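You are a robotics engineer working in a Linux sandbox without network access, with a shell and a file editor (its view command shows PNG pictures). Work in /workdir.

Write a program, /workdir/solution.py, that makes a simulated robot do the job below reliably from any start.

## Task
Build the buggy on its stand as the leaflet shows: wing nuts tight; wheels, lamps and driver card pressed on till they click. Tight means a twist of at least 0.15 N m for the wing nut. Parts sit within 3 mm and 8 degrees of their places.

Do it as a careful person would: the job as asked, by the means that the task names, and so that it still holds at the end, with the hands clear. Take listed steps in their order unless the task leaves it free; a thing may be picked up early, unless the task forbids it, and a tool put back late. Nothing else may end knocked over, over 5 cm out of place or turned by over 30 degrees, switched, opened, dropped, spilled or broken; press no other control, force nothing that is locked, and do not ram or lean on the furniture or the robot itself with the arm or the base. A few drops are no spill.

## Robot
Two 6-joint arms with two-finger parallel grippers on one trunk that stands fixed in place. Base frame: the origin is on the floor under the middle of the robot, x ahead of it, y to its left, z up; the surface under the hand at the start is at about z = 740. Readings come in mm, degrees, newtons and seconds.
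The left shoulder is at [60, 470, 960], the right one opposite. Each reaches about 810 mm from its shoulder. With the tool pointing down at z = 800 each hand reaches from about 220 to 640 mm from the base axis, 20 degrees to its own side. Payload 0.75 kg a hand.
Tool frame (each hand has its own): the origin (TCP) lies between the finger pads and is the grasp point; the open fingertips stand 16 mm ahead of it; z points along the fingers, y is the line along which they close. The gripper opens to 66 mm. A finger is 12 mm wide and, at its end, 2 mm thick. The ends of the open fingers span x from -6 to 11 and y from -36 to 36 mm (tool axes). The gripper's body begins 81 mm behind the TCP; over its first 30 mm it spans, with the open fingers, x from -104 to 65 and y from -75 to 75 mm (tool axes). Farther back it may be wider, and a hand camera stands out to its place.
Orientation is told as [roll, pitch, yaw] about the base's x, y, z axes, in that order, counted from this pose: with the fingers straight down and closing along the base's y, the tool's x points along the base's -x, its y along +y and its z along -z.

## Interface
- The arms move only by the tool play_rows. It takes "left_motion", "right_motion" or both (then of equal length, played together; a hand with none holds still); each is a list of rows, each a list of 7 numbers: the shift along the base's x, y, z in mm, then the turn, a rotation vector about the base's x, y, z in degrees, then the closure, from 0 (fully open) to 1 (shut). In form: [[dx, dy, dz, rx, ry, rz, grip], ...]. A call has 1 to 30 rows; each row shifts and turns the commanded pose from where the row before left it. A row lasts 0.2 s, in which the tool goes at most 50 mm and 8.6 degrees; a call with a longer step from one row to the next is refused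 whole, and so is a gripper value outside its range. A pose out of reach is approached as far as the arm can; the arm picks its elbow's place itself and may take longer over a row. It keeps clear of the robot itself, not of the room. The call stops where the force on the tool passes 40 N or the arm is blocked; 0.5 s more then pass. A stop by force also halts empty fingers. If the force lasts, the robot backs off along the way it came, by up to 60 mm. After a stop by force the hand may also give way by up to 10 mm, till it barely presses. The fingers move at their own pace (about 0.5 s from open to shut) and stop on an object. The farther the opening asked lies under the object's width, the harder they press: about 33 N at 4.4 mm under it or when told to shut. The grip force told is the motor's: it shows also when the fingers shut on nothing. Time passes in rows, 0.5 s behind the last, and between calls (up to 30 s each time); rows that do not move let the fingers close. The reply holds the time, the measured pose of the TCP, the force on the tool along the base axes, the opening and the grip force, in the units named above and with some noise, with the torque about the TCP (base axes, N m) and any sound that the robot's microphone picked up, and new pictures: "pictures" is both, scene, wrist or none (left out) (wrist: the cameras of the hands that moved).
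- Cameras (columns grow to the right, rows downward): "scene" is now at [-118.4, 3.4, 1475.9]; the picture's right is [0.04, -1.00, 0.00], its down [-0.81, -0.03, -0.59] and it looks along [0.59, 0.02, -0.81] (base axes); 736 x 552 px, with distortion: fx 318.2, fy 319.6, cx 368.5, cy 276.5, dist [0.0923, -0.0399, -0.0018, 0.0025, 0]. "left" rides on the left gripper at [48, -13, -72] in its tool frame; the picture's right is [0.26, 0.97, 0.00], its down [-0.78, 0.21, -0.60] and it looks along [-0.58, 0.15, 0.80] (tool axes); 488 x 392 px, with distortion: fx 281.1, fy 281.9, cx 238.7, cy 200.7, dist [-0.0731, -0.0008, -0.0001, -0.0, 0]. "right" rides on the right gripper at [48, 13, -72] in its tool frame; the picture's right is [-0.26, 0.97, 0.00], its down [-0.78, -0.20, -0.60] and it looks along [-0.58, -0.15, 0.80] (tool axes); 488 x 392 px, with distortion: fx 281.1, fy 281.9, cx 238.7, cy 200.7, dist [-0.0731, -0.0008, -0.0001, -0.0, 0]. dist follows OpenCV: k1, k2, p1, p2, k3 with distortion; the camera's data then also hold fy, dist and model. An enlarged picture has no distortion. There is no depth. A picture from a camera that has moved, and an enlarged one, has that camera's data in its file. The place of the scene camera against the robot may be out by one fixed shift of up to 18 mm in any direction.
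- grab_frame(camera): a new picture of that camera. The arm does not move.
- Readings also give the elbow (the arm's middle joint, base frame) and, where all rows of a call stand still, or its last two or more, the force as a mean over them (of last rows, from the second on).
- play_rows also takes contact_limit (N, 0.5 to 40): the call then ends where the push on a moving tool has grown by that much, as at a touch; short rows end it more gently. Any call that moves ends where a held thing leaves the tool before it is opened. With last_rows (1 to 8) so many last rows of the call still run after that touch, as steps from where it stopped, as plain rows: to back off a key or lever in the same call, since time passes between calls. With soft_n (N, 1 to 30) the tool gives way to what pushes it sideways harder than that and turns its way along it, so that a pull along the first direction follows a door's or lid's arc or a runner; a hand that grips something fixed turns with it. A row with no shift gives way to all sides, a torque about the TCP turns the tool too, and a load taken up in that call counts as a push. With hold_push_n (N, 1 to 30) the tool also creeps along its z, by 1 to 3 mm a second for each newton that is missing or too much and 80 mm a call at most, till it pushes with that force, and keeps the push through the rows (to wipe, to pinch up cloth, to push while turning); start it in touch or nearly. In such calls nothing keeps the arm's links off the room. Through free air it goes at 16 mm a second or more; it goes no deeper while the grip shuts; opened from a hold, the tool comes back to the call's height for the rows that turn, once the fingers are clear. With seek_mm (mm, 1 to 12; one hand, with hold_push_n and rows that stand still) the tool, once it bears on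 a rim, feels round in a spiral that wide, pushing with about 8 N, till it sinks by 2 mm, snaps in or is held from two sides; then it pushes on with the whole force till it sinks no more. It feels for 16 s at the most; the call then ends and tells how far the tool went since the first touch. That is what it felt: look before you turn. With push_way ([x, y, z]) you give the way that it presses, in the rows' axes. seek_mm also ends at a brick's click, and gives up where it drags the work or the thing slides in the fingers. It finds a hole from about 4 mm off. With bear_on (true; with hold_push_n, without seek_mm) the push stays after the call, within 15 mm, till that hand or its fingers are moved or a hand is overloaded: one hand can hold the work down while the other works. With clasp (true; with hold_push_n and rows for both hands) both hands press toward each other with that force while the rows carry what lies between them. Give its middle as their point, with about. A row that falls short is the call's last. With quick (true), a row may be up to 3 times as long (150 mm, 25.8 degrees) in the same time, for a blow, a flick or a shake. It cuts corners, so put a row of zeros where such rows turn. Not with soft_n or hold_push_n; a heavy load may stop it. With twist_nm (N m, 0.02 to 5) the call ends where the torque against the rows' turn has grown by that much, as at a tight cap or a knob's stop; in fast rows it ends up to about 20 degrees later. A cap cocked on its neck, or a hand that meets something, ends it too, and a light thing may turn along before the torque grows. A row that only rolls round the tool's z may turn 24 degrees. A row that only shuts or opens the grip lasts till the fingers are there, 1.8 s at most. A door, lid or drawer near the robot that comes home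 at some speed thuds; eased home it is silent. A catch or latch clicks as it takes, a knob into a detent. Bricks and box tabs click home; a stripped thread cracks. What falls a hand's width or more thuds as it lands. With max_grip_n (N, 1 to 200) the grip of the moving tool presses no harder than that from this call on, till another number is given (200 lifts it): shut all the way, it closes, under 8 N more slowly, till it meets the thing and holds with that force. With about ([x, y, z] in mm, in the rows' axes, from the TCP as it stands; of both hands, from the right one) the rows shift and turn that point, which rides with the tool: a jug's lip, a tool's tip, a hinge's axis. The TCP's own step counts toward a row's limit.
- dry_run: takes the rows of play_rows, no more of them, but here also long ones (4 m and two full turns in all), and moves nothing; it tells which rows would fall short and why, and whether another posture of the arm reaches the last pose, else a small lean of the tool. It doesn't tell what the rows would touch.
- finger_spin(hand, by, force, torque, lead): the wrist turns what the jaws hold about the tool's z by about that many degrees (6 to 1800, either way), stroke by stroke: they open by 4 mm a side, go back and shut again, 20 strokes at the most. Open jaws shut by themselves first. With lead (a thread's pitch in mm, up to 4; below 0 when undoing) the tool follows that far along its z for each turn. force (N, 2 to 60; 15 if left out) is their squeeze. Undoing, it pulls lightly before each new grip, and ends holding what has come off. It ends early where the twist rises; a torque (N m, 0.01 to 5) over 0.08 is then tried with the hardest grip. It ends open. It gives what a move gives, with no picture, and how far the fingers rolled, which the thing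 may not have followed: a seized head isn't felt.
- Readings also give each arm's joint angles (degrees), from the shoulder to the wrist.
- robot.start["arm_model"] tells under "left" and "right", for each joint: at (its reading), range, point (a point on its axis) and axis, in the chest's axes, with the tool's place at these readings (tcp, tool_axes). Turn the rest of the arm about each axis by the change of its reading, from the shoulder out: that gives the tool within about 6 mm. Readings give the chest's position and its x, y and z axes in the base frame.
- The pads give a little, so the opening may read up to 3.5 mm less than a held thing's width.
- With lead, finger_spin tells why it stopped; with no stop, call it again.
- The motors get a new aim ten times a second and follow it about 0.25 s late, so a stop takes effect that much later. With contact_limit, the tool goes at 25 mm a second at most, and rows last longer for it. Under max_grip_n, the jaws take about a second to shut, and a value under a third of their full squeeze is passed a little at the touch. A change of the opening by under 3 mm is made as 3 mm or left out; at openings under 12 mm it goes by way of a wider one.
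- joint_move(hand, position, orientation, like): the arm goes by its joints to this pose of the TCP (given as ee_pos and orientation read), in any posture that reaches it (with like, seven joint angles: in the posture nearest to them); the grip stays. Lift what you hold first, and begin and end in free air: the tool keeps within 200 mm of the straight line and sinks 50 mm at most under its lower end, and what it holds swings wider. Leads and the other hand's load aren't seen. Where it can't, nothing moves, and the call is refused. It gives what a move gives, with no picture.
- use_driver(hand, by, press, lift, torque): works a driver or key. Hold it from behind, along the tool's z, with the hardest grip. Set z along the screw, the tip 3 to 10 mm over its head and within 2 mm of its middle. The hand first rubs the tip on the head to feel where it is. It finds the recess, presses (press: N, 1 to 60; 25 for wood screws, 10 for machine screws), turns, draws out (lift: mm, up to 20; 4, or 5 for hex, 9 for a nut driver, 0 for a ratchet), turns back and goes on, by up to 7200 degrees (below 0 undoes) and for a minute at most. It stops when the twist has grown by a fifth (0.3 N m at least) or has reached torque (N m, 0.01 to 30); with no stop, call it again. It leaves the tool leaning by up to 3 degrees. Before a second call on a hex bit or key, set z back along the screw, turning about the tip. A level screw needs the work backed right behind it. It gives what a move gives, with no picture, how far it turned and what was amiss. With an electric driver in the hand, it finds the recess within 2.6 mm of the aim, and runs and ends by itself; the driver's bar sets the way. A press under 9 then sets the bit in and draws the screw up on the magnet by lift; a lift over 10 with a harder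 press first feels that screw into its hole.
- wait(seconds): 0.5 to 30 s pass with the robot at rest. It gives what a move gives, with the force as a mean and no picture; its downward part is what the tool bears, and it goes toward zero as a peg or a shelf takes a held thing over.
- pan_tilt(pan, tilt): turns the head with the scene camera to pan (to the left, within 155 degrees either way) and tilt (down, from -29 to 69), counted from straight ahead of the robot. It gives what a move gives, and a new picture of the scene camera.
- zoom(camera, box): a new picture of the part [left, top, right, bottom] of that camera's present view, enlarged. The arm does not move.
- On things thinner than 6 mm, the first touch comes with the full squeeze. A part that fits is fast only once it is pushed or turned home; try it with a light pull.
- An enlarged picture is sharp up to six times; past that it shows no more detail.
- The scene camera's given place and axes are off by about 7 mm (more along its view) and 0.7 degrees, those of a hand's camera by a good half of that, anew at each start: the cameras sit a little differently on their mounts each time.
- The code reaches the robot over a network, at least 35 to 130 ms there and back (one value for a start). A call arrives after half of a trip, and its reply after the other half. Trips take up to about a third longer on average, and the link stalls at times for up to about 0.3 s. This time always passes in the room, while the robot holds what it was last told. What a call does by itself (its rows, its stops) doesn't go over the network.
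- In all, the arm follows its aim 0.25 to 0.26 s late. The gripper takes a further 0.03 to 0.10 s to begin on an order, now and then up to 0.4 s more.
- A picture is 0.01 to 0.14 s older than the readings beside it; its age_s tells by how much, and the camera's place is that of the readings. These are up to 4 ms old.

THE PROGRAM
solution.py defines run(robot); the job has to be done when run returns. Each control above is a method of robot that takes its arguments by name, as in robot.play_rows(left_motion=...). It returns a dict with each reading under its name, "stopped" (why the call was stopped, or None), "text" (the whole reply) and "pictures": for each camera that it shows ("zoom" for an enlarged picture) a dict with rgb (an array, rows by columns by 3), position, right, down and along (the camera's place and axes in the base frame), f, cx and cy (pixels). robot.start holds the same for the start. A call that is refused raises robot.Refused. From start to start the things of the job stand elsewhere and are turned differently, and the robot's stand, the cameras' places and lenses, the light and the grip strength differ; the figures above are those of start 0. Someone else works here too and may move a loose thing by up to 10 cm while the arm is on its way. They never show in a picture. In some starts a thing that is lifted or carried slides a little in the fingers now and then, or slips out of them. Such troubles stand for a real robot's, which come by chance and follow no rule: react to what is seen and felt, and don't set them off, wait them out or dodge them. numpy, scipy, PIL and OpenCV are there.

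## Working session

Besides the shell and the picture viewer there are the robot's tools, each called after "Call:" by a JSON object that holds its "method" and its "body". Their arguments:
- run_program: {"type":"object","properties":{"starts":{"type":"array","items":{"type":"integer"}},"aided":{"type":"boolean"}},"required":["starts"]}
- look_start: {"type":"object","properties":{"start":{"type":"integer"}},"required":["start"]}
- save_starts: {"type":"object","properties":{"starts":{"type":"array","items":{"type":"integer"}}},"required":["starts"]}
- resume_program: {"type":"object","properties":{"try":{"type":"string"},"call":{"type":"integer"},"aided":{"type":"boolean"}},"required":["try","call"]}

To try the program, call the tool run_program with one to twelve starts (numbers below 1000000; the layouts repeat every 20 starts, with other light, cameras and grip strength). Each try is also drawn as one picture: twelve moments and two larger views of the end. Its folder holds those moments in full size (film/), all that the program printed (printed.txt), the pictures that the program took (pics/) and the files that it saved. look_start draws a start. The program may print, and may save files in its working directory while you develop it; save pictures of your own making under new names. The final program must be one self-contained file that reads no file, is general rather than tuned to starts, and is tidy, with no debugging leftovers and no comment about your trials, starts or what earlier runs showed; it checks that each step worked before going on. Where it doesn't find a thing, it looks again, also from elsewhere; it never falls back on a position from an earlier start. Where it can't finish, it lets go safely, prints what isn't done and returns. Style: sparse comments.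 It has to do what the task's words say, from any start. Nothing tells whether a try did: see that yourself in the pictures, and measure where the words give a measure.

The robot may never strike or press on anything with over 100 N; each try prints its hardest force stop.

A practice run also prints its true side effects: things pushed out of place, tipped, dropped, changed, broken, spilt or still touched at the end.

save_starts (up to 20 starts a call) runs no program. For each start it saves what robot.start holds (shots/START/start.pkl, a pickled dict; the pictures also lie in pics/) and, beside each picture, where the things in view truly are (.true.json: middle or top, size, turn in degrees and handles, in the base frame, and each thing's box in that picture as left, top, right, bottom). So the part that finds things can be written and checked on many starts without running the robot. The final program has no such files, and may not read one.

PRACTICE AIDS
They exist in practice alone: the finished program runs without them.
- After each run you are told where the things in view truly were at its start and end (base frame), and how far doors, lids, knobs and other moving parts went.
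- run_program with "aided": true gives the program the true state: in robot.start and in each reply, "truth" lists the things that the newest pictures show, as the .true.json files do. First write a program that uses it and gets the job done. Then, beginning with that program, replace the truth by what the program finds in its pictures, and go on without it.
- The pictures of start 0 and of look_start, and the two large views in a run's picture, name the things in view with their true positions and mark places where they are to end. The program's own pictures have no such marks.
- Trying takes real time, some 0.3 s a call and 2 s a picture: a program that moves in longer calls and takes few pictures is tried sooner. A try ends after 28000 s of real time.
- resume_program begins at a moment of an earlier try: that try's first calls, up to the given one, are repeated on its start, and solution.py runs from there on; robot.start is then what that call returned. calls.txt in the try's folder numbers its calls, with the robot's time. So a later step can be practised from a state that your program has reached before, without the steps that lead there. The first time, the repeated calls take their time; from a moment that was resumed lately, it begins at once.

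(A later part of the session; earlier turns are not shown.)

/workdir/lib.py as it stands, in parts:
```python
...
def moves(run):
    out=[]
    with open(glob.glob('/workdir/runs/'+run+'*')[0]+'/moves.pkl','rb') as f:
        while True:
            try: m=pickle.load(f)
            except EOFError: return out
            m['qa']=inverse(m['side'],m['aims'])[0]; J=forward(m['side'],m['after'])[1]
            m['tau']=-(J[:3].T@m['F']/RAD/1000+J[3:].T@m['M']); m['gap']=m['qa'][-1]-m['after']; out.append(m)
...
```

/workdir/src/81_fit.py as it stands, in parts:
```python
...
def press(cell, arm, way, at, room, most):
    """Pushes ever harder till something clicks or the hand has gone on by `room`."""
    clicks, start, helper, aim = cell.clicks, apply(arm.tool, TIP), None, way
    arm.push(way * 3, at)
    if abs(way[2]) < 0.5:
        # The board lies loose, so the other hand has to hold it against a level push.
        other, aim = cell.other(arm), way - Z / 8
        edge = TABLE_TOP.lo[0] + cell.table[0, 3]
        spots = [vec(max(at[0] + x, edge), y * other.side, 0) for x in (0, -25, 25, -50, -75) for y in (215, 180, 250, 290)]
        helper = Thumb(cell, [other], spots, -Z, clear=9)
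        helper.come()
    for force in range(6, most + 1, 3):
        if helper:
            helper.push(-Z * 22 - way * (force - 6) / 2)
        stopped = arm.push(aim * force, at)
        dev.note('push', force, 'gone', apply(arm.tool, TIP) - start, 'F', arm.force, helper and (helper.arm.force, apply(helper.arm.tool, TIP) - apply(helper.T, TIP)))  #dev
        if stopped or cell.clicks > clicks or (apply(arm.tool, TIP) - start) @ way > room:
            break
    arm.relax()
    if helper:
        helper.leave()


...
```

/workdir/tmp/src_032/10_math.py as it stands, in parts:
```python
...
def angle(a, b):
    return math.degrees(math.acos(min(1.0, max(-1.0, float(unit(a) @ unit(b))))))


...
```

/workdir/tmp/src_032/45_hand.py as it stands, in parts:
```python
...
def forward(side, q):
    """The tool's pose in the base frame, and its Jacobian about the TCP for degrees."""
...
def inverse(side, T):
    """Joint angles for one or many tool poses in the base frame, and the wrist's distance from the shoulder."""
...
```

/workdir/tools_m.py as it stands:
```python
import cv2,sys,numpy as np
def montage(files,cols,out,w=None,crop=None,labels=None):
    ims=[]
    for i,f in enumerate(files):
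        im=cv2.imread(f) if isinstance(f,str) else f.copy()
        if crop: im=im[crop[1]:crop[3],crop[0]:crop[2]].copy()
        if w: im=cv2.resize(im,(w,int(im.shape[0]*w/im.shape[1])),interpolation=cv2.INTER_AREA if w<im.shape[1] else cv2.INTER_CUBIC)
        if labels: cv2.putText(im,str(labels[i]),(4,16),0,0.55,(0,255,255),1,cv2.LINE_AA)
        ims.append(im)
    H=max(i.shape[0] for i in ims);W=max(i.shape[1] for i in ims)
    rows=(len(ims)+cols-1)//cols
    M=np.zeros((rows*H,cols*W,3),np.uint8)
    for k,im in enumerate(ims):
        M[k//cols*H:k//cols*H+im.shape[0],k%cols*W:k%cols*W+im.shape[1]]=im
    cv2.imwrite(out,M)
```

```bash
cd /workdir; for s in 6 14 11 9; do echo == $s; grep -E "DONE|TROUBLE|ENTERED|TIGHT|BUG|GIVEN|SLID|slid|STOP" runs/034_start$s/log.txt | grep -vE "motor|clamp bar|twist|torque" | sed 's/CHECKPOINT //' | cut -c1-130; done
```

```text
== 6
31 68s slide [-140.0 0.0 0.0] left 1.76 lean 26.00 56 [0.0 0.0 1.0]
44 93s slid [-127.2 8.4 0.3 -0.1 -0.5 1.6] w 39.80 F [12.0 -7.9 -9.4]
47 96s BOARD SLID [-127.2 8.9 1.8 0.0 0.0 0.0]
52 102s BOARD SLID [0.9 3.7 -0.6 0.0 0.1 1.6]
59 126s DONE near real 234
299 414s ENTERED rear wing nut 3
389 635s TIGHT 0.33 0.19
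389 635s DONE rear wing nut took 258 real 1108
409 664s ENTERED front wing nut 0
503 905s TIGHT 0.35 0.25
503 905s DONE front wing nut took 270 real 1633
522 925s ENTERED rear left wheel 0
551 956s DONE rear left wheel took 51 real 1754
592 1004s ENTERED rear right wheel 5
611 1025s DONE rear right wheel took 69 real 1888
643 1059s ENTERED front left wheel 1
668 1084s DONE front left wheel took 60 real 2045
687 1108s ENTERED front right wheel 0
707 1131s DONE front right wheel took 47 real 2165
720 1153s TROUBLE the bumper was not caught
737 1185s TROUBLE the bumper was not caught
763 1226s ENTERED bumper 0
766 1229s DONE bumper took 98 real 2286
790 1262s ENTERED left lamp 0
798 1270s DONE left lamp took 41 real 2335
837 1336s ENTERED right lamp 0
846 1344s DONE right lamp took 74 real 2461
856 1362s TROUBLE the driver card was not caught
871 1388s TROUBLE the driver card was not caught
900 1437s TROUBLE the driver card is not where it was
917 1464s TROUBLE the driver card was not caught
917 1464s GIVEN UP driver card
918 1466s DONE driver card took 122 real 2645
919 1467s slide [118.0 -15.4 0.0] left 2.04 lean 22.00 56 [0.0 0.0 1.0]
931 1493s slid [100.4 -30.6 -2.3 0.0 -0.2 -1.9] w 39.80 F [-17.3 9.7 12.6]
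934 1496s BOARD SLID [101.0 -28.6 -1.7 0.0 0.0 0.0]
939 1504s BOARD SLID [-0.4 -4.3 0.8 -0.0 -0.1 -1.5]
939 1504s slide [17.5 20.1 0.0] left 2.50 lean 34.00 56 [0.0 0.0 1.0]
950 1522s slid [-0.1 0.7 0.1 -0.9 -0.1 -2.2] w 39.80 F [-1.8 -12.8 -0.8]
958 1534s slide [17.5 20.1 0.0] left 2.50 lean 34.00 56 [0.0 0.0 1.0]
969 1551s slid [0.7 0.6 -0.5 -1.0 0.2 -1.8] w 40.10 F [0.7 -14.2 -1.8]
== 14
62 149s slide [-49.0 0.0 0.0] left 2.50 lean 30.00 56 [0.0 0.0 1.0]
71 164s slid [-26.4 11.9 1.2 0.3 -0.8 1.1] w 40.00 F [14.0 -11.2 -7.0]
74 167s BOARD SLID [-26.5 11.9 -0.1 0.0 0.0 0.0]
86 196s DONE near real 349
265 429s ENTERED rear wing nut 0
420 808s TROUBLE the rear wing nut is not seen on its stud
549 976s STOP stopped in row 2 (left hand): the force on the tool passed its limit at 40 N (the readings are from after the stop);
557 987s STOP stopped in row 2 (left hand): the force on the tool passed its limit at 40 N (the readings are from after the stop);
582 1015s STOP stopped in row 5 (left hand): the force on the tool passed its limit at 40 N (the readings are from after the stop)
598 1038s TROUBLE the rear wing nut is not seen on its stud
611 1076s TROUBLE the rear wing nut is not seen on its stud
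622 1105s TROUBLE the rear wing nut is not seen on its stud
622 1105s GIVEN UP rear wing nut
622 1105s DONE rear wing nut took 725 real 2129
622 1105s slide [18.4 -12.2 0.0] right 2.50 lean 34.00 56 [0.0 0.0 1.0]
634 1122s TROUBLE the stand was not held
640 1132s BOARD SLID [5.0 10.9 0.2 0.0 0.0 -0.4]
640 1132s slide [13.5 -22.9 0.0] right 2.50 lean 34.00 56 [0.0 0.0 1.0]
652 1157s TROUBLE the stand was not held
== 11
15 35s DONE near real 69
213 291s ENTERED rear wing nut 1
303 500s TIGHT 0.33 0.45
303 500s DONE rear wing nut took 270 real 839
340 553s ENTERED front wing nut 0
439 787s TIGHT 0.38 -0.70
439 787s DONE front wing nut took 287 real 1408
459 806s ENTERED rear left wheel 0
482 829s STOP stopped in row 1 (left hand): the arm was blocked; the commanded pose is now the measured one
487 834s DONE rear left wheel took 47 real 1537
502 863s TROUBLE the wheel was not caught
507 869s BOARD SLID [2.0 -4.0 0.2 -0.0 0.0 -0.3]
521 901s TROUBLE the wheel was not caught
542 956s TROUBLE the wheel was not caught
555 1011s TROUBLE the wheel is not where it was
555 1011s GIVEN UP rear right wheel
556 1013s DONE rear right wheel took 179 real 1779
== 9
15 35s DONE near real 69
200 258s ENTERED rear wing nut 3
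216 304s STOP stopped in row 9 (right hand): the held thing left the tool; the commanded pose is now the measured one
337 550s TIGHT 0.38 -0.17
337 550s DONE rear wing nut took 328 real 990
357 580s ENTERED front wing nut 0
455 792s TIGHT 0.34 -0.11
455 792s DONE front wing nut took 242 real 1489
566 890s TROUBLE the rear left wheel does not go in
578 904s BOARD SLID [3.7 -3.4 0.2 0.0 0.0 -0.2]
600 941s ENTERED rear left wheel 0
622 962s STOP stopped in row 1 (left hand): the arm was blocked; the commanded pose is now the measured one
627 967s DONE rear left wheel took 175 real 1875
641 1005s TROUBLE there is no way to take the wheel
663 1051s TROUBLE the wheel was not caught
693 1097s ENTERED rear right wheel 0
719 1128s TROUBLE the rear right wheel is not in its seat
730 1167s STOP stopped in row 5 (right hand): the force on the tool passed its limit at 46 N (the readings are from after the stop
730 1167s TROUBLE the right arm was stopped: stopped in row 5 (right hand): the force on the tool passed its limit at 46 N (the re
730 1167s GIVEN UP rear right wheel
731 1169s DONE rear right wheel took 202 real 2287
```

```bash
cd /workdir && awk '$1>=265 && $1<=422' runs/034_start14/log.txt | grep -E " (rolled|nut|swing|STOP|chassis|SOUND) " | cut -c1-170
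```

```text
265 429s chassis [0.4 0.0 -0.1 -0.0 -0.2 0.4] 0.59 222.15
265 429s ENTERED rear wing nut 0
267 431s CHECKPOINT in rear wing nut real 693
268 431s chassis [0.5 -0.1 -0.1 -0.0 -0.1 0.5] 0.57 368.09
268 431s PLACED rear wing nut [0.1 -0.4 3.6 -0.1 0.3 -0.8] out [3.6] 0.88 95.50
271 444s chassis [0.5 -0.0 -0.0 0.0 -0.0 0.4] 0.59 399.35
271 444s nut [55.2 0.3 32.2] turned -0.34 tilt 1.28 0.80 1
274 460s rolled -100.25 159.11 off [7.7 2.4 5.3] w 16.00 twist 0.23
277 465s chassis [0.6 0.2 -0.3 -0.1 0.1 1.6] 0.55 400.00
277 465s nut [55.4 -0.1 31.7] turned -1.73 tilt 1.08 0.79 1
279 478s rolled -65.90 159.41 off [5.6 3.5 5.3] w 16.00 twist 0.21
282 483s chassis [0.6 0.2 -0.0 -0.1 0.1 1.6] 0.57 387.19
282 483s nut [55.4 -0.1 31.3] turned 22.88 tilt 0.41 0.82 1
285 498s rolled -83.99 159.22 off [6.1 2.9 5.2] w 16.00 twist 0.17
288 502s chassis [0.6 0.3 -0.0 -0.1 0.1 1.6] 0.57 404.91
288 502s nut [55.3 -0.2 30.9] turned 17.67 tilt 0.88 0.86 1
291 518s rolled -80.99 159.47 off [6.1 2.5 5.0] w 16.00 twist 0.11
294 522s chassis [0.5 0.3 -0.1 -0.1 0.1 1.4] 0.57 394.97
294 522s nut [55.4 -0.2 30.5] turned 18.55 tilt 0.36 0.83 1
297 540s rolled -80.64 159.47 off [5.3 -0.2 6.2] w 16.00 twist 0.21
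300 544s chassis [0.5 0.3 -0.0 -0.1 0.1 1.1] 0.57 382.98
300 544s nut [55.6 -0.3 29.9] turned -3.53 tilt 0.80 0.80 1
303 558s rolled -60.24 159.22 off [6.3 2.4 4.6] w 16.00 twist 0.19
306 562s chassis [0.1 0.1 -0.1 -0.0 0.1 0.1] 0.58 393.39
306 562s nut [55.5 -0.2 29.5] turned 31.40 tilt 0.82 0.84 2
310 581s rolled -90.66 159.18 off [6.3 3.1 4.3] w 16.00 twist 0.20
313 585s chassis [0.1 0.2 -0.0 -0.0 0.1 -0.0] 0.55 403.89
313 585s nut [55.4 -0.2 29.5] turned 24.79 tilt 0.23 0.80 2
316 602s rolled -87.58 160.51 off [-8.2 -9.6 5.9] w 15.30 twist 0.10
319 606s chassis [0.2 0.3 0.1 -0.0 -0.0 0.5] 0.55 394.43
319 606s nut [55.0 -0.2 29.8] turned -56.97 tilt 0.93 0.78 3
322 616s rolled -5.33 159.53 off [5.6 2.5 4.1] w 15.70 twist 0.13
325 620s chassis [0.0 0.1 0.0 -0.0 0.1 -0.2] 0.55 408.98
325 620s nut [55.3 -0.2 29.1] turned 14.47 tilt 1.28 0.83 1
328 638s rolled -77.67 160.12 off [-6.0 -5.9 5.8] w 16.00 twist 0.17
331 642s chassis [0.1 0.0 0.0 -0.1 -0.0 -0.0] 0.55 384.10
331 642s nut [55.5 -0.1 28.7] turned 57.66 tilt 0.84 0.65 2
335 662s rolled -115.01 159.53 off [5.7 1.2 4.2] w 16.00 twist 0.11
338 666s chassis [0.2 0.1 0.1 -0.0 0.1 -0.0] 0.56 411.84
338 666s nut [55.1 -0.1 28.7] turned -1.39 tilt 0.68 0.78 1
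341 677s rolled -65.99 160.39 off [-7.5 -6.1 4.5] w 15.80 twist 0.20
344 681s chassis [0.3 0.1 -0.0 -0.1 -0.0 0.3] 0.57 385.85
344 681s nut [55.4 -0.0 28.0] turned 71.34 tilt 1.21 0.62 6
348 699s rolled -128.36 160.26 off [-6.0 -11.6 9.1] w 15.30 twist 0.12
351 703s chassis [0.4 0.2 0.0 -0.0 0.0 0.6] 0.57 404.85
351 703s nut [54.9 -0.5 28.3] turned -45.48 tilt 1.29 0.81 3
354 713s STOP stopped in row 17 (left hand): the torque grew by the amount asked; the commanded pose is now the measured one
354 713s rolled -21.31 68.56 off [-0.9 2.4 -3.5] w 17.60 twist 0.01
359 719s chassis [1.1 0.5 0.1 -0.0 0.1 -0.3] 0.67 157.06
359 719s nut [55.6 0.0 28.0] turned 4.94 tilt 1.00 0.71 1
367 728s swing -16.67 twist -0.07 idle 0.17 off [1.3 -1.7 1.2 -0.4 -0.1 0.3] F [14.6 -14.6 -0.7] w 16.00
368 729s swing -8.33 twist -0.03 idle 0.17 off [0.8 -1.8 0.6 -0.3 0.1 0.1] F [14.3 -15.2 -0.6] w 16.10
369 730s swing 0.00 twist -0.07 idle 0.17 off [0.7 -2.2 0.6 -0.2 -0.3 0.2] F [14.3 -13.3 0.0] w 16.20
370 731s swing 8.33 twist -0.08 idle 0.17 off [0.0 -2.0 0.4 -0.1 -0.0 0.3] F [-16.5 11.6 3.7] w 16.20
371 732s swing 16.67 twist 0.01 idle 0.17 off [-0.1 -2.2 0.1 -0.1 0.1 0.1] F [-17.6 12.5 3.9] w 16.20
372 733s swing 25.00 twist -0.08 idle 0.17 off [0.2 -1.8 -1.1 -0.2 -0.0 0.1] F [-16.8 11.1 4.2] w 16.40
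376 737s chassis [0.7 0.6 0.1 -0.1 0.0 -0.2] 0.63 345.92
376 737s nut [55.7 0.1 28.1] turned -3.18 tilt 2.12 0.84 1
378 748s STOP stopped in row 24 (left hand): the torque grew by the amount asked; the commanded pose is now the measured one
378 748s rolled -115.02 19.88 off [6.1 -0.4 6.2] w 15.80 twist -0.16
383 753s chassis [-0.1 0.7 -0.3 -0.0 0.1 -0.2] 0.67 412.39
383 753s nut [55.0 -0.0 27.5] turned 60.76 tilt 0.85 0.84 2
390 761s swing -16.67 twist -0.07 idle 0.17 off [-1.2 -5.3 4.4 -0.3 -0.5 -0.2] F [14.0 -15.9 0.8] w 16.00
391 762s swing -8.33 twist -0.04 idle 0.17 off [-2.0 -5.4 4.4 -0.1 0.0 0.1] F [13.4 -14.4 1.9] w 16.00
392 763s swing 0.00 twist -0.05 idle 0.17 off [-3.0 -5.0 4.2 -0.1 -0.2 -0.2] F [12.0 -12.1 2.6] w 16.00
393 764s swing 8.33 twist -0.00 idle 0.17 off [-3.5 -5.1 3.6 -0.0 0.3 -0.0] F [-22.1 16.7 8.7] w 16.10
394 765s swing 16.67 twist 0.02 idle 0.17 off [-3.5 -5.5 3.9 -0.1 0.2 -0.3] F [-21.5 16.9 8.1] w 16.50
395 766s swing 25.00 twist -0.07 idle 0.17 off [-1.6 -6.1 4.9 -0.4 -0.3 -0.3] F [-12.4 9.1 8.6] w 16.90
399 770s chassis [0.4 -0.1 0.0 0.1 -0.1 0.1] 0.19 440.35
399 770s nut [56.5 -0.5 30.0] turned 74.44 tilt 0.67 0.48 6
403 788s STOP stopped in row 5 (left hand): the torque grew by the amount asked; the commanded pose is now the measured one
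403 788s rolled -122.05 73.68 off [-0.5 1.7 -5.2] w 19.50 twist 0.03
408 795s chassis [1.2 0.8 0.3 -0.1 -0.0 -0.9] 0.14 194.44
408 795s nut [53.9 -1.4 25.9] turned 33.98 tilt 4.69 0.52 6
411 798s swing -16.67 twist -0.07 idle 0.17 off [-1.5 0.1 -4.1 0.2 0.2 0.1] F [15.7 -16.0 -4.1] w 16.50
412 800s swing -8.33 twist -0.08 idle 0.17 off [-2.0 -0.7 -5.1 0.2 0.4 0.2] F [12.3 -11.0 -3.3] w 16.50
413 801s swing 0.00 twist -0.09 idle 0.17 off [-1.5 -0.6 -5.0 0.5 0.0 -0.1] F [13.0 -11.3 -2.7] w 16.50
414 802s swing 8.33 twist -0.07 idle 0.17 off [-0.2 -0.4 -4.8 0.3 0.2 0.1] F [-15.1 12.4 0.7] w 16.50
415 803s swing 16.67 twist -0.05 idle 0.17 off [-1.1 -1.4 -4.9 0.3 0.2 -0.1] F [-16.1 11.7 1.5] w 16.80
416 804s swing 25.00 twist -0.06 idle 0.17 off [-2.3 -1.0 -5.4 0.3 0.2 -0.0] F [-18.0 12.5 2.6] w 16.80
420 808s chassis [0.0 0.6 1.1 -0.2 0.4 -2.6] 0.21 233.05
420 808s nut [55.7 -0.2 29.1] turned -38.90 tilt 1.74 0.40 6
420 808s TROUBLE the rear wing nut is not seen on its stud
```

```bash
cd /workdir && for s in 6 11 9; do echo == $s; grep -E " (rolled|TIGHT) " runs/034_start$s/log.txt | cut -d' ' -f1,4-12 | tr '\n' ';' | cut -c1-1500; echo; done; cat > tmp/v.py <<'E'
from lib import *
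for run,a,b in(('034_start14',268,352),('034_start6',302,345)):
  for m in moves(run):
    if a<=m['n']<=b and 'twist_nm' in m['opt']:
        T=forward(m['side'],m['after'])[0]
        print(m['n'],len(m['aims']),'lean %.0f d %.0f'%(angle(T[:3,2],-Z),inverse(m['side'],T)[1]),'q',m['after'].round(1),'gap-lead',(m['gap']-m['lead']).round(2),'band',m['band'].round(2)[:3],'F',m['F'])
E
./r tmp/v.py
```

```text
== 6
306 -35.91 159.72 off [-2.4 0.1 -2.4] w 16.30 twist;311 -61.15 160.00 off [-2.6 -0.4 -1.4] w 16.10 twist;316 -62.60 160.00 off [-2.2 -1.0 -0.6] w 16.10 twist;321 -63.43 160.02 off [-2.1 -1.1 -3.2] w 16.10 twist;326 -63.02 159.82 off [-2.2 -0.5 -3.8] w 16.10 twist;331 -62.77 159.91 off [-1.0 -0.5 -4.0] w 16.10 twist;336 -60.71 159.95 off [-2.7 -0.6 -4.7] w 16.10 twist;341 -62.68 159.96 off [-1.8 -1.1 -3.7] w 16.10 twist;347 -61.92 159.90 off [-2.2 -0.4 -2.8] w 16.10 twist;353 -62.79 160.01 off [-1.9 -1.2 -3.1] w 16.10 twist;359 -61.97 160.19 off [-2.2 -1.0 -3.5] w 16.10 twist;365 -62.40 160.16 off [-2.1 -0.9 -1.5] w 16.30 twist;370 -63.51 60.53 off [0.4 -1.8 -0.4] w 15.60 twist;389 0.33 0.19;418 -105.32 159.48 off [-1.2 -0.2 -1.6] w 16.10 twist;423 -62.32 159.83 off [-1.1 -0.7 -1.8] w 16.10 twist;428 -62.26 160.04 off [-1.3 -0.8 -1.2] w 16.10 twist;433 -61.61 160.14 off [-1.1 -0.9 -1.0] w 16.10 twist;438 -60.99 159.91 off [-1.1 -1.0 -1.9] w 16.10 twist;443 -61.90 159.81 off [-1.2 -0.8 -1.3] w 16.10 twist;448 -61.52 159.91 off [-1.3 -0.8 -2.2] w 16.10 twist;454 -62.22 160.02 off [-0.7 -1.1 -2.3] w 16.10 twist;460 -60.63 159.92 off [-0.3 -1.1 -3.3] w 15.80 twist;466 -59.21 159.64 off [-0.2 -1.1 -2.8] w 15.60 twist;472 -59.40 159.89 off [-1.0 -1.0 -4.2] w 15.80 twist;478 -60.57 159.51 off [-1.1 -1.0 -2.3] w 16.80 twist;484 -64.96 -14.82 off [2.5 1.1 -2.0] w 16.30 twist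;503 0.35 0.25;

== 11
220 -40.24 159.35 off [1.6 0.3 2.3] w 16.00 twist;225 -56.99 159.42 off [4.6 1.7 2.1] w 16.00 twist;230 -61.85 159.87 off [-0.8 -0.5 -0.4] w 16.00 twist;235 -53.85 159.81 off [1.1 -0.7 2.5] w 16.00 twist;240 -56.73 159.75 off [0.9 -0.4 -0.4] w 16.00 twist;245 -53.74 159.40 off [1.1 -0.4 2.6] w 16.00 twist;250 -57.72 159.58 off [1.8 -1.0 2.4] w 16.40 twist;255 -56.81 159.69 off [1.7 -0.4 2.4] w 16.00 twist;261 -57.25 159.93 off [1.6 -0.7 2.5] w 16.00 twist;267 -56.94 159.69 off [1.6 -0.8 2.2] w 16.00 twist;273 -57.19 159.82 off [1.0 -0.6 2.1] w 16.00 twist;279 -57.10 159.67 off [1.4 -0.7 2.2] w 16.40 twist;284 -57.76 71.61 off [1.0 -2.6 -1.2] w 18.30 twist;303 0.33 0.45;349 12.04 159.77 off [0.8 -0.0 -3.7] w 16.00 twist;354 -53.46 160.04 off [-1.6 -0.5 -2.8] w 16.00 twist;359 -60.48 160.21 off [-1.7 -0.7 -2.1] w 16.00 twist;364 -61.36 160.03 off [-2.0 -0.8 -3.6] w 16.00 twist;369 -62.06 160.20 off [-1.5 -1.1 -2.9] w 16.00 twist;374 -62.07 160.21 off [-1.2 -0.7 -3.8] w 16.00 twist;380 -61.03 160.11 off [-1.6 -0.9 -2.3] w 16.00 twist;386 -61.96 159.82 off [-1.8 -0.9 -2.5] w 16.00 twist;392 -62.82 160.21 off [-0.6 -0.9 -2.3] w 16.00 twist;398 -60.00 160.18 off [-1.4 -0.8 -3.5] w 16.00 twist;404 -61.19 160.31 off [-1.8 -0.8 -3.2] w 16.00 twist;410 -61.84 160.21 off [-1.8 -1.0 -2.7] w 16.40 twist;416 -62.85 159.39 off [-1.8 -1.0 -1.5] w 17.90 twist;422 -69.25 -21.47 off [2.1 1.2 -0.7] w 16.80 twist;439 0.38 -0.70;

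== 9
209 -131.80 160.16 off [6.2 -5.7 3.8] w 15.60 twist;216 -139.18 159.42 off [0.1 1.9 3.2] w 16.20 twist;240 -19.12 159.37 off [-0.8 5.4 4.8] w 16.50 twist;245 -63.58 159.44 off [-1.4 5.4 4.8] w 15.60 twist;250 -60.97 159.65 off [-1.3 5.2 4.7] w 15.60 twist;255 -61.40 159.55 off [-0.6 5.5 4.6] w 15.90 twist;260 -63.30 159.25 off [-1.0 5.1 4.7] w 15.60 twist;266 -62.76 159.70 off [-0.5 4.7 5.0] w 15.90 twist;272 -59.12 159.44 off [-0.4 4.9 4.7] w 15.90 twist;278 -58.15 159.47 off [-0.6 5.1 4.3] w 15.90 twist;284 -60.02 159.29 off [-0.6 5.3 4.0] w 15.60 twist;290 -61.83 159.38 off [-3.0 7.5 3.1] w 16.50 twist;296 -100.51 -32.77 off [-1.5 2.4 2.6] w 15.90 twist;317 -42.81 3.24 off [1.4 1.9 1.3] w 17.40 twist;337 0.38 -0.17;366 -109.08 159.90 off [0.9 -0.3 -2.3] w 15.90 twist;371 -55.26 159.91 off [-1.4 -0.7 -0.9] w 16.20 twist;376 -62.30 159.87 off [0.4 -0.6 -1.3] w 16.20 twist;381 -57.15 159.88 off [0.8 -0.8 -2.2] w 15.90 twist;386 -58.20 159.96 off [0.1 -0.8 -3.3] w 15.90 twist;391 -57.53 159.74 off [-0.2 -0.5 -3.0] w 15.90 twist;397 -57.95 160.19 off [-0.7 -2.1 3.5] w 15.90 twist;403 -53.33 160.09 off [-1.7 -1.3 0.2] w 15.90 twist;409 -61.68 160.02 off [-0.7 -0.9 -2.5] w 16.20 twist;415 -61.06 159.83 off [-1.2 -1.0 -2.5] w 16.20 twist;421 -61.23 160.06 off [-1.6 -0.9 -2.1] w 16.20 twist;427 -62.35 159.87 off [-1.4 -1.1 -2.2] w 17.10 twist;433 -66.12 -16.21 off [2.6 0.6 -2.3] w 15.90 twist;455 0.34 -0.11;

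273 31 lean 28 d 582 q [  40.8   58.9   43.2    3.9   50.2 -130. ] gap-lead [ 0.36 -0.99  1.11  0.47 -0.4  -0.7 ] band [0.1  0.77 0.42] F [ 17.8 -13.6  -2.2]
274 5 lean 29 d 580 q [  40.6   57.9   44.7    4.4   48.4 -160.9] gap-lead [ 0.37 -0.3   0.45  0.49  0.82 -1.06] band [0.1  0.77 0.42] F [ 12.9 -10.7  -2.2]
279 31 lean 29 d 578 q [  40.5   57.2   45.9    4.4   48.3 -161.2] gap-lead [ 0.38 -0.27  0.42  0.42  0.21 -0.72] band [0.1  0.77 0.41] F [ 4.8 -3.7 -1.8]
284 31 lean 29 d 580 q [  40.6   58.    44.9    4.2   48.6 -145.7] gap-lead [ 0.42 -0.81  1.07  0.29  0.03 -0.6 ] band [0.1  0.77 0.41] F [10.  -9.2 -2.8]
285 3 lean 29 d 579 q [  40.6   57.5   45.5    4.2   48.5 -160.8] gap-lead [ 0.34 -0.46  0.81  0.57  0.01 -1.02] band [0.1  0.77 0.41] F [ 16.  -13.2  -1. ]
290 31 lean 29 d 579 q [  40.7   57.7   45.3    4.2   48.6 -145.6] gap-lead [ 0.36 -0.59  0.83  0.24  0.02 -0.87] band [0.1  0.77 0.41] F [ 13.3 -10.9  -0.8]
291 3 lean 29 d 579 q [  40.6   57.7   45.3    4.2   48.6 -161.1] gap-lead [ 0.33 -0.62  1.13  0.51 -0.14 -0.77] band [0.1  0.77 0.41] F [ 15.2 -12.9   0.6]
296 31 lean 28 d 583 q [ 41.4  59.   42.5   3.9  50.9 -96. ] gap-lead [ 0.18 -0.78  1.02 -0.21 -0.65 -0.24] band [0.1  0.77 0.41] F [ 14.2 -12.8  -0.5]
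297 12 lean 29 d 580 q [  40.8   57.9   44.7    4.3   48.7 -160.9] gap-lead [ 0.15 -0.7   1.42  0.4  -0.2  -0.92] band [0.1  0.77 0.41] F [ 14.  -12.6  -1.3]
302 31 lean 28 d 582 q [  41.1   58.9   43.3    3.8   50.3 -118.6] gap-lead [ 0.16 -0.96  1.12  0.28 -0.66 -0.86] band [0.1  0.77 0.41] F [ 16.2 -14.1  -0.1]
303 8 lean 29 d 580 q [  40.6   58.    44.7    4.3   49.  -160.9] gap-lead [ 0.31 -0.65  1.11  0.56 -0.2  -1.05] band [0.1  0.77 0.41] F [11.3 -9.7 -2. ]
309 31 lean 27 d 584 q [ 41.4  59.4  42.    3.5  51.4 -88.7] gap-lead [ 0.3  -0.83  0.88  0.06 -0.66 -0.35] band [0.1  0.77 0.41] F [ 15.8 -14.   -2.5]
310 13 lean 29 d 579 q [  40.7   57.8   45.3    4.3   48.4 -160.8] gap-lead [ 0.4  -0.5   0.73  0.4   0.24 -1.02] band [0.1  0.77 0.41] F [11.  -9.1 -2.3]
315 31 lean 29 d 584 q [ 42.   58.6  42.2   3.7  50.5 -89.5] gap-lead [-0.36 -0.08  0.9   0.01  0.08 -0.61] band [0.1  0.77 0.41] F [  9.6 -10.7  -0.3]
316 13 lean 29 d 578 q [  42.2   57.2   45.9    4.7   48.6 -161.1] gap-lead [-1.18 -0.05  0.24  0.11 -0.1  -0.91] band [0.1  0.77 0.41] F [-5.1  0.9 -1.9]
322 29 lean 29 d 579 q [  40.7   57.8   45.3    4.2   48.5 -161.1] gap-lead [ 0.24 -0.45  0.52  0.56  0.31 -0.77] band [0.1  0.77 0.41] F [10.6 -9.4 -1.7]
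327 31 lean 28 d 583 q [  42.2   58.6   42.7    3.6   50.6 -100.4] gap-lead [-0.56 -0.31  0.77 -0.02 -0.25 -0.86] band [0.1  0.77 0.41] F [  9.3 -10.6  -0.2]
328 11 lean 28 d 580 q [  41.9   57.7   44.7    4.4   50.1 -160.7] gap-lead [-0.83 -0.42  1.2   0.14 -1.4  -0.97] band [0.1  0.77 0.41] F [ 6.9 -8.5  2.7]
334 31 lean 27 d 588 q [ 41.5  60.7  39.4   3.6  53.1 -64.7] gap-lead [ 0.21 -0.84  0.67 -0.2  -0.42 -0.29] band [0.1  0.77 0.41] F [ 16.3 -14.4  -1.6]
335 17 lean 29 d 581 q [  40.8   58.4   44.     4.3   49.3 -161. ] gap-lead [ 0.2  -0.67  1.16  0.41 -0.2  -0.75] band [0.1  0.77 0.41] F [ 16.3 -14.3  -1.1]
340 31 lean 28 d 583 q [  42.1   58.6   43.     3.9   50.5 -112.6] gap-lead [-0.68 -0.52  1.   -0.05 -0.65 -0.84] band [0.1  0.77 0.41] F [ 7.4 -7.   1. ]
341 9 lean 27 d 580 q [  42.    57.8   44.7    4.6   50.4 -161.1] gap-lead [-0.95 -0.44  1.08  0.16 -1.66 -0.84] band [0.1  0.77 0.41] F [-2.3 -0.8  3. ]
347 31 lean 28 d 589 q [ 41.2  60.5  38.6   3.9  53.2 -48.7] gap-lead [ 0.41 -0.2   0.47 -0.42  0.16 -0.22] band [0.1  0.77 0.41] F [ 16.4 -12.8  -0.2]
348 20 lean 29 d 581 q [  42.2   57.9   43.9    4.8   49.8 -160.9] gap-lead [-1.14 -0.29  1.41 -0.13 -0.87 -0.84] band [0.1  0.77 0.41] F [ 2.3 -6.1  1.7]
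306 27 lean 4 d 583 q [  39.3   57.2   42.9   -3.1   81.6 -158.9] gap-lead [-0.23 -0.8   0.22  0.06 -0.41 -0.74] band [0.12 0.73 0.32] F [ 15.5 -13.9   0. ]
311 30 lean 3 d 581 q [  39.3   56.5   44.2   -3.    80.5 -159.2] gap-lead [-0.31 -0.67  0.17  0.06 -0.17 -0.75] band [0.12 0.73 0.31] F [ 14.6 -12.6  -2.1]
316 30 lean 3 d 582 q [  39.4   56.7   43.8   -3.1   80.7 -159.2] gap-lead [-0.37 -0.76  0.51  0.15 -0.44 -0.79] band [0.12 0.73 0.31] F [ 9.5 -8.4 -1.7]
321 31 lean 4 d 583 q [  39.4   57.6   42.7   -3.1   81.4 -159.2] gap-lead [-0.39 -1.03  0.56  0.21 -0.57 -0.79] band [0.12 0.73 0.31] F [ 13.7 -13.1  -1.9]
326 30 lean 4 d 583 q [  39.4   57.6   42.9   -3.3   81.3 -158.9] gap-lead [-0.34 -0.92  0.23  0.23 -0.24 -0.82] band [0.12 0.73 0.31] F [ 5.8 -4.5 -3.8]
331 30 lean 4 d 583 q [  39.3   57.8   42.7   -3.3   81.2 -159.1] gap-lead [-0.35 -1.4   1.1   0.33 -0.68 -0.69] band [0.12 0.73 0.31] F [-0.1 -1.9 -3.6]
336 30 lean 3 d 582 q [  39.4   57.3   43.8   -3.1   80.5 -159.2] gap-lead [-0.38 -0.9  -0.01  0.21  0.01 -0.74] band [0.12 0.73 0.31] F [ 8.  -8.7 -5.1]
341 30 lean 3 d 583 q [  39.3   57.7   42.9   -3.1   81.  -159.3] gap-lead [-0.36 -1.25  0.93  0.17 -0.65 -0.76] band [0.12 0.73 0.31] F [ 9.3 -9.8 -2. ]
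```

```bash
cd /workdir && awk '$1>=459 && $1<=522' runs/034_start11/log.txt | grep -vE " (look|key|load) " | cut -c1-190
```

```text
459 806s chassis [0.5 -0.0 0.3 0.1 0.5 -2.2] 0.53 422.65
459 806s    seen aside [-0.1 0.0 -0.1] h [-7.3] turn [0.4 -0.0 0.4] F [-15.1 12.1 5.0]
459 806s ENTERED rear left wheel 0
459 806s CHECKPOINT entered real 1450
460 807s thumb right 0.16 [85.5 -215.0 0.3] lean 12.00
470 819s thumb off [0.9 -0.5 1.2 -0.1 -0.1 0.2]
472 820s push 6 gone [0.9 -1.2 -0.1] F [-5.1 11.3 3.7] (array([13. ,  9.4, 14.5]), array([ 0.15833082, -1.3429837 ,  0.75896556]))
474 822s push 9 gone [1.0 -1.2 -0.2] F [-15.7 20.5 5.3] (array([ 5.8,  2.9, 15. ]), array([ 0.1647324 , -1.42076291,  0.66642481]))
476 824s push 12 gone [1.4 -1.6 -0.4] F [-6.4 18.4 6.6] (array([ 9.3,  4.2, 16.1]), array([ 0.19471837, -1.84612417,  0.66239036]))
478 825s push 15 gone [1.7 -2.8 -0.2] F [-8.8 23.2 6.0] (array([-0.2, -5.1, 17. ]), array([ 0.4577062 , -2.56997226,  0.6457655 ]))
480 827s push 18 gone [2.2 -3.5 -0.4] F [-6.6 22.6 5.7] (array([ 6.6, -1.5, 16.7]), array([ 0.57407168, -3.45627086,  0.5193202 ]))
481 828s SOUND ['snap']
482 829s STOP stopped in row 1 (left hand): the arm was blocked; the commanded pose is now the measured one
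482 829s push 21 gone [1.9 -5.5 -0.1] F [7.7 -4.2 1.7] (array([1.6, 1.3, 3.1]), array([ 0.40775052, -2.94449904,  0.73166918]))
486 834s CHECKPOINT in rear left wheel real 1536
487 834s chassis [0.7 -2.7 0.4 0.1 0.2 -1.8] 0.51 459.90
487 834s PLACED rear left wheel [0.2 -0.7 0.1 -0.8 0.2 -0.0] out [-0.7] 0.62 129.95
487 834s CHECKPOINT DONE rear left wheel took 47 real 1537
487 834s leg wheel right 1.17 True lean 23.39 open 66.00 [0.0 0.0 1.0]
492 848s part wheel [1.1 -0.9 0.5 -2.3 -0.2 0.4] 0.73 167.00 0
492 848s part wheel [1.2 0.5 1.0 -27.2 -9.1 176.0] 0.49 134.00 0.10
494 850s part wheel [0.1 -0.0 0.3 -0.3 -0.7 0.0] 0.72 169.00 0
499 860s pinch off [26.0 -14.6 26.6 -0.0 4.2 -0.5]
500 861s width 0.00 52
502 863s TROUBLE the wheel was not caught
507 869s BOARD SLID [2.0 -4.0 0.2 -0.0 0.0 -0.3]
507 869s survey [('wheel', 0.75), ('wheel', 0.68), ('_', 0.67), ('wheel', 0.6), ('driver card', 0.67), ('lamp', 0.8), ('lamp', 0.63), ('flag mast', 0.74), ('_', 0.58), ('battery', 0.63), ('b
507 869s leg wheel right 1.70 True lean 47.11 open 57 [0.4 -0.6 0.7]
509 881s part wheel [-2.3 0.0 0.2 1.5 0.3 2.5] 0.02 139.46 0
509 881s part wheel [19.9 -19.7 0.4 -0.4 -15.2 -0.6] 0.70 125.15 0.10
509 881s leg wheel right 2.74 True lean 22.59 open 66.00 [0.0 0.0 1.0]
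511 886s part wheel [0.0 -0.1 0.0 -0.1 -0.0 0.5] 0.74 131.00 0
511 886s part wheel [0.0 -0.2 0.0 -0.2 0.0 0.5] 0.74 132.00 0.03
513 889s part wheel [0.2 -0.1 0.1 -0.1 0.0 -0.1] 0.74 163.00 0
518 898s pinch off [21.7 -12.4 25.7 -0.2 4.4 -0.0]
519 899s width 0.00 52
521 901s TROUBLE the wheel was not caught
```

```bash
cd /workdir && cat crop.py show.py; ./r show.py 034_start11 487 521 part,held,survey 4 480
```

```text
# crop.py RUN first last tags half(px) zoom cols : crops round the first mover, raw | overlay
from lib import *
d=glob.glob('/workdir/runs/'+sys.argv[1]+'*')[0]; a,b=int(sys.argv[2]),int(sys.argv[3]); tag=sys.argv[4]; h=int(sys.argv[5]); k=float(sys.argv[6])
fs=[f for f in sorted(glob.glob(d+'/dbg/*.pkl')) if a<=int(os.path.basename(f)[:4])<=b and any(t in os.path.basename(f) for t in tag.split(','))]
ims=[];L=[]
for f in fs:
    v,m,o=loadsnap(f); c=v.project(apply(m[0][1],m[0][0].centre))[0]*k
    for im in ([cv2.resize(v.rgb[...,::-1],None,fx=k,fy=k,interpolation=cv2.INTER_CUBIC)] if 'one' not in sys.argv else [])+([overlay(v,m,o,scale=k,count=1500)] if 'raw' not in sys.argv else []):
        ims.append(cv2.getRectSubPix(im,(int(2*h*k),)*2,tuple(map(float,c)))); L.append(os.path.basename(f)[:-4])
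montage(ims,int(sys.argv[7]),'/workdir/tmp/a.png',labels=L); print(len(ims),v.w,v.f)
# show.py RUNDIR first last [tagfilter] [cols] [width] [raw]
from lib import *
d=glob.glob('/workdir/runs/'+sys.argv[1]+'*')[0]; a,b=int(sys.argv[2]),int(sys.argv[3]); tag=sys.argv[4] if len(sys.argv)>4 else ''
fs=[f for f in sorted(glob.glob(d+'/dbg/*.pkl')) if a<=int(os.path.basename(f)[:4])<=b and any(t in os.path.basename(f) for t in tag.split(','))]
w=int(sys.argv[6]) if len(sys.argv)>6 else 488; ims=[]
for f in fs:
    v,m,o=loadsnap(f); ims.append(overlay(v,m if 'raw' not in sys.argv else m[:1],o,scale=w/v.w,count=700) if 'raw' not in sys.argv else cv2.resize(v.rgb[...,::-1],None,fx=w/v.w,fy=w/v.w,interpolation=cv2.INTER_CUBIC))
montage(ims,int(sys.argv[5]) if len(sys.argv)>5 else 4,'/workdir/tmp/a.png',labels=[os.path.basename(f)[:-4] for f in fs]); print(len(ims))
6
```

View /workdir/tmp/a.png

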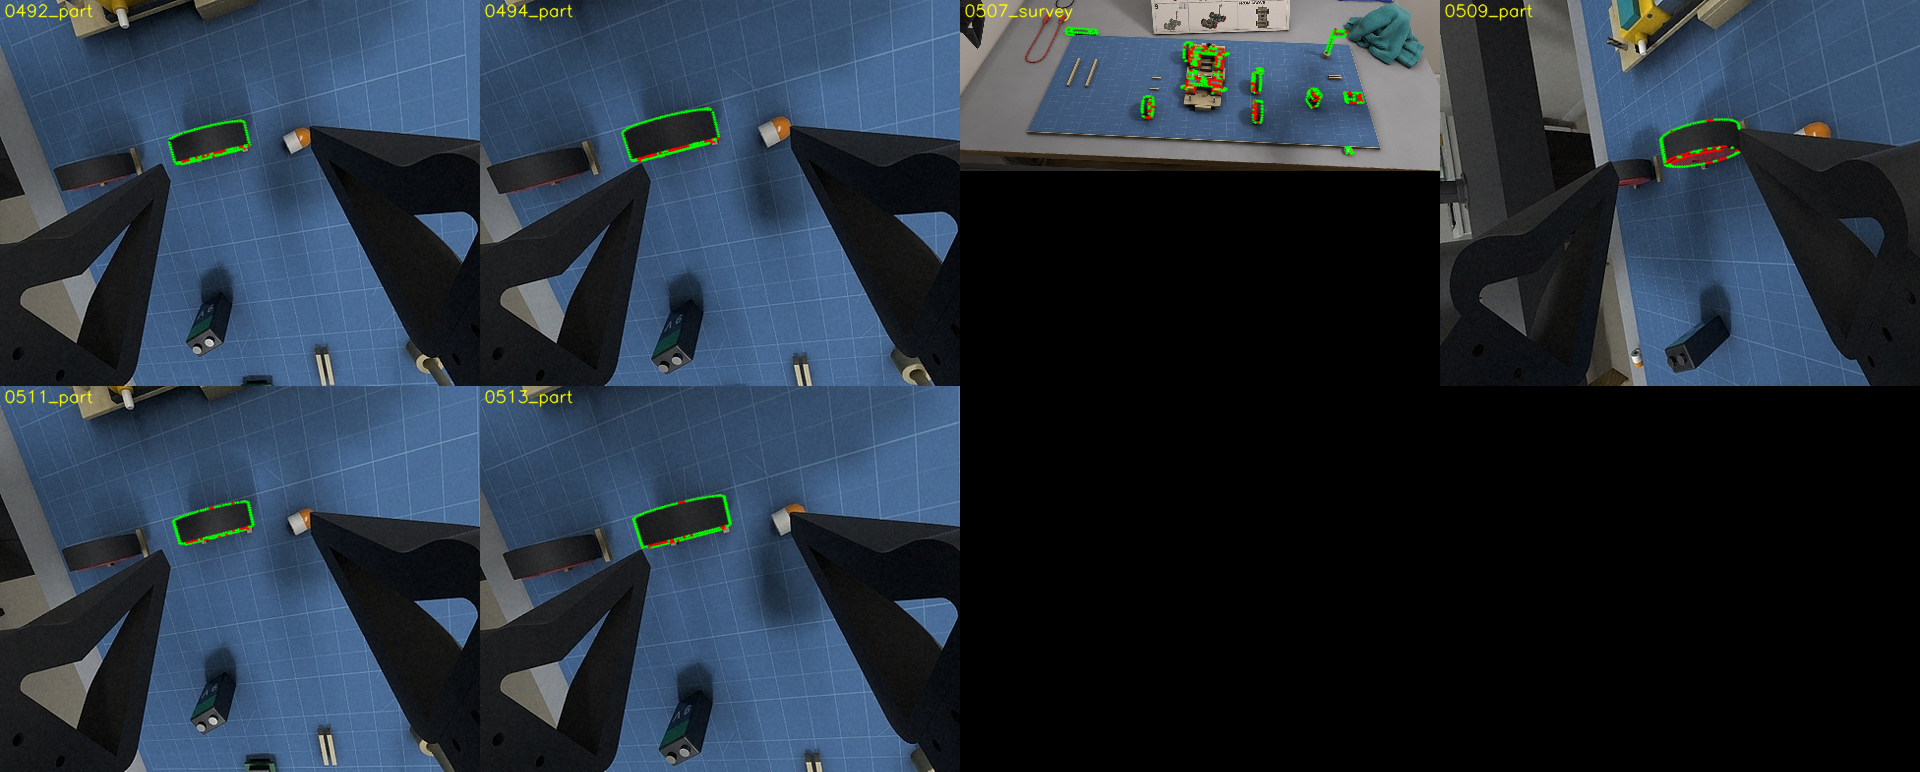

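```bash
cd /workdir && sed -i "s/helper and (helper.arm.force, apply(helper.arm.tool, TIP) - apply(helper.T, TIP)))/*([helper.arm.force, apply(helper.arm.tool, TIP) - apply(helper.T, TIP)] if helper else []))/" src/81_fit.py; for s in 6 9; do echo == $s;  grep -E " (push|SOUND|STOP|PLACED|ENTERED|thumb) " runs/034_start$s/log.txt | awk '$1>505' | grep -v "thumb off" | sed 's/(array.*//' | cut -c1-120; done
```

```text
== 6
522 925s ENTERED rear left wheel 0
523 926s thumb right 0.25 [84.8 -215.0 0.3] lean 12.00
535 940s push 6 gone [1.2 -1.3 0.0] F [-3.0 11.4 4.2] 
537 942s push 9 gone [1.4 -1.4 -0.2] F [3.4 8.0 8.5] 
539 944s push 12 gone [1.5 -1.6 -0.3] F [1.0 13.1 8.3] 
541 946s push 15 gone [1.8 -1.7 -0.3] F [0.9 14.2 11.0] 
543 947s push 18 gone [1.8 -2.2 -0.3] F [-3.5 19.3 12.1] 
545 949s SOUND ['snap']
545 949s push 21 gone [3.6 -6.1 0.0] F [1.6 19.5 10.1] 
551 956s PLACED rear left wheel [0.2 -0.0 -0.8 0.3 -0.7 -0.2] out [-0.0] 0.56 156.29
592 1004s ENTERED rear right wheel 5
593 1005s thumb left 0.00 [83.2 215.0 0.0] lean 0.00
601 1015s push 6 gone [2.0 2.4 -0.4] F [-16.8 -25.5 6.5] 
603 1016s push 9 gone [2.2 2.8 -0.4] F [-3.2 -13.1 5.4] 
605 1018s SOUND ['snap']
605 1018s push 12 gone [2.2 4.3 -0.2] F [2.8 -9.3 5.6] 
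611 1025s PLACED rear right wheel [0.2 -0.2 -0.1 -1.1 -0.1 -0.6] out [0.2] 0.61 160.56
643 1059s ENTERED front left wheel 1
644 1060s thumb right 0.00 [-43.1 -215.0 0.0] lean 0.00
656 1073s push 6 gone [1.0 -0.9 -0.6] F [-3.7 10.5 8.4] 
658 1075s push 9 gone [1.1 -1.0 -0.7] F [-14.3 23.1 10.9] 
660 1077s push 12 gone [1.3 -1.0 -1.1] F [-7.3 18.4 12.6] 
662 1078s SOUND ['snap']
662 1078s push 15 gone [1.4 -2.3 -0.8] F [-2.5 17.9 16.0] 
668 1084s PLACED front left wheel [0.4 -0.4 -0.7 0.6 -0.9 -0.3] out [-0.4] 0.49 132.97
687 1108s ENTERED front right wheel 0
688 1109s thumb right 0.40 [-41.9 -250.0 0.3] lean 12.00
697 1122s push 6 gone [-1.1 1.9 2.5] F [4.8 -11.4 -4.3] 
699 1123s push 9 gone [-1.2 2.9 2.6] F [3.4 -12.1 -4.7] 
701 1125s SOUND ['snap']
701 1125s push 12 gone [-1.2 4.5 2.7] F [5.2 -18.8 -3.9] 
707 1131s PLACED front right wheel [-0.0 0.3 -0.5 -0.5 -2.4 -0.3] out [-0.3] 0.72 118.87
763 1226s ENTERED bumper 0
766 1229s PLACED bumper [0.4 0.4 0.4 0.0 -1.2 0.2] out [0.4 0.3] 0.60 214.02
790 1262s ENTERED left lamp 0
792 1264s push 6 gone [0.0 0.7 -0.4] F [-3.0 -11.9 13.0] None
793 1265s push 9 gone [0.1 0.9 -0.5] F [-1.9 -2.4 15.4] None
794 1266s SOUND ['snap']
794 1266s push 12 gone [0.1 0.8 -1.3] F [-3.5 -7.3 17.5] None
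798 1270s PLACED left lamp [0.9 1.4 -2.5 0.1 0.3 -0.1] out [-2.5] 0.89 53.21
837 1336s ENTERED right lamp 0
839 1338s push 6 gone [0.1 -0.2 -0.4] F [-1.1 -2.1 4.3] None
840 1338s push 9 gone [0.1 -0.3 -0.4] F [-1.1 -2.8 6.2] None
841 1339s push 12 gone [0.1 -0.4 -0.6] F [-1.9 -2.5 10.4] None
842 1340s SOUND ['snap']
842 1340s push 15 gone [0.3 -0.2 -1.6] F [-1.6 -1.5 13.1] None
846 1344s PLACED right lamp [1.2 0.0 -2.1 -0.3 -0.0 -0.0] out [-2.1] 0.82 56.00
== 9
600 941s ENTERED rear left wheel 0
601 942s thumb right 0.08 [85.3 -215.0 0.0] lean 0.00
612 954s push 6 gone [0.0 -1.0 -0.4] F [-5.0 10.1 4.5] 
614 955s push 9 gone [-0.1 -1.1 -0.4] F [-3.2 12.5 5.0] 
616 957s push 12 gone [0.0 -1.2 -0.6] F [-3.2 14.9 3.7] 
618 958s push 15 gone [-0.1 -1.6 -0.4] F [-2.0 17.4 5.3] 
620 960s push 18 gone [0.0 -2.0 -0.3] F [2.7 17.6 4.5] 
622 962s STOP stopped in row 1 (left hand): the arm was blocked; the commanded pose is now the measured one
622 962s SOUND ['snap']
622 962s push 21 gone [-0.4 -1.7 -0.1] F [-5.1 2.7 1.1] 
627 967s PLACED rear left wheel [1.0 -0.1 1.3 2.4 0.0 0.1] out [-0.1] 0.56 117.86
693 1097s ENTERED rear right wheel 0
694 1098s thumb left 0.16 [84.9 215.0 0.3] lean 12.00
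706 1111s push 6 gone [-11.1 17.1 -2.4] F [1.9 -1.2 3.4] 
712 1115s PLACED rear right wheel [1.9 -1.1 -1.7 1.1 -0.7 -0.2] out [1.1] 0.11 128.67
715 1121s PLACED rear right wheel [1.1 3.8 -0.3 0.4 -0.7 1.0] out [-3.8] 0.08 121.65
719 1128s PLACED rear right wheel [-1.1 -5.7 0.4 -0.7 -0.1 -1.0] out [5.7] 0.12 81.31
730 1167s STOP stopped in row 5 (right hand): the force on the tool passed its limit at 46 N (the readings are from afte
```

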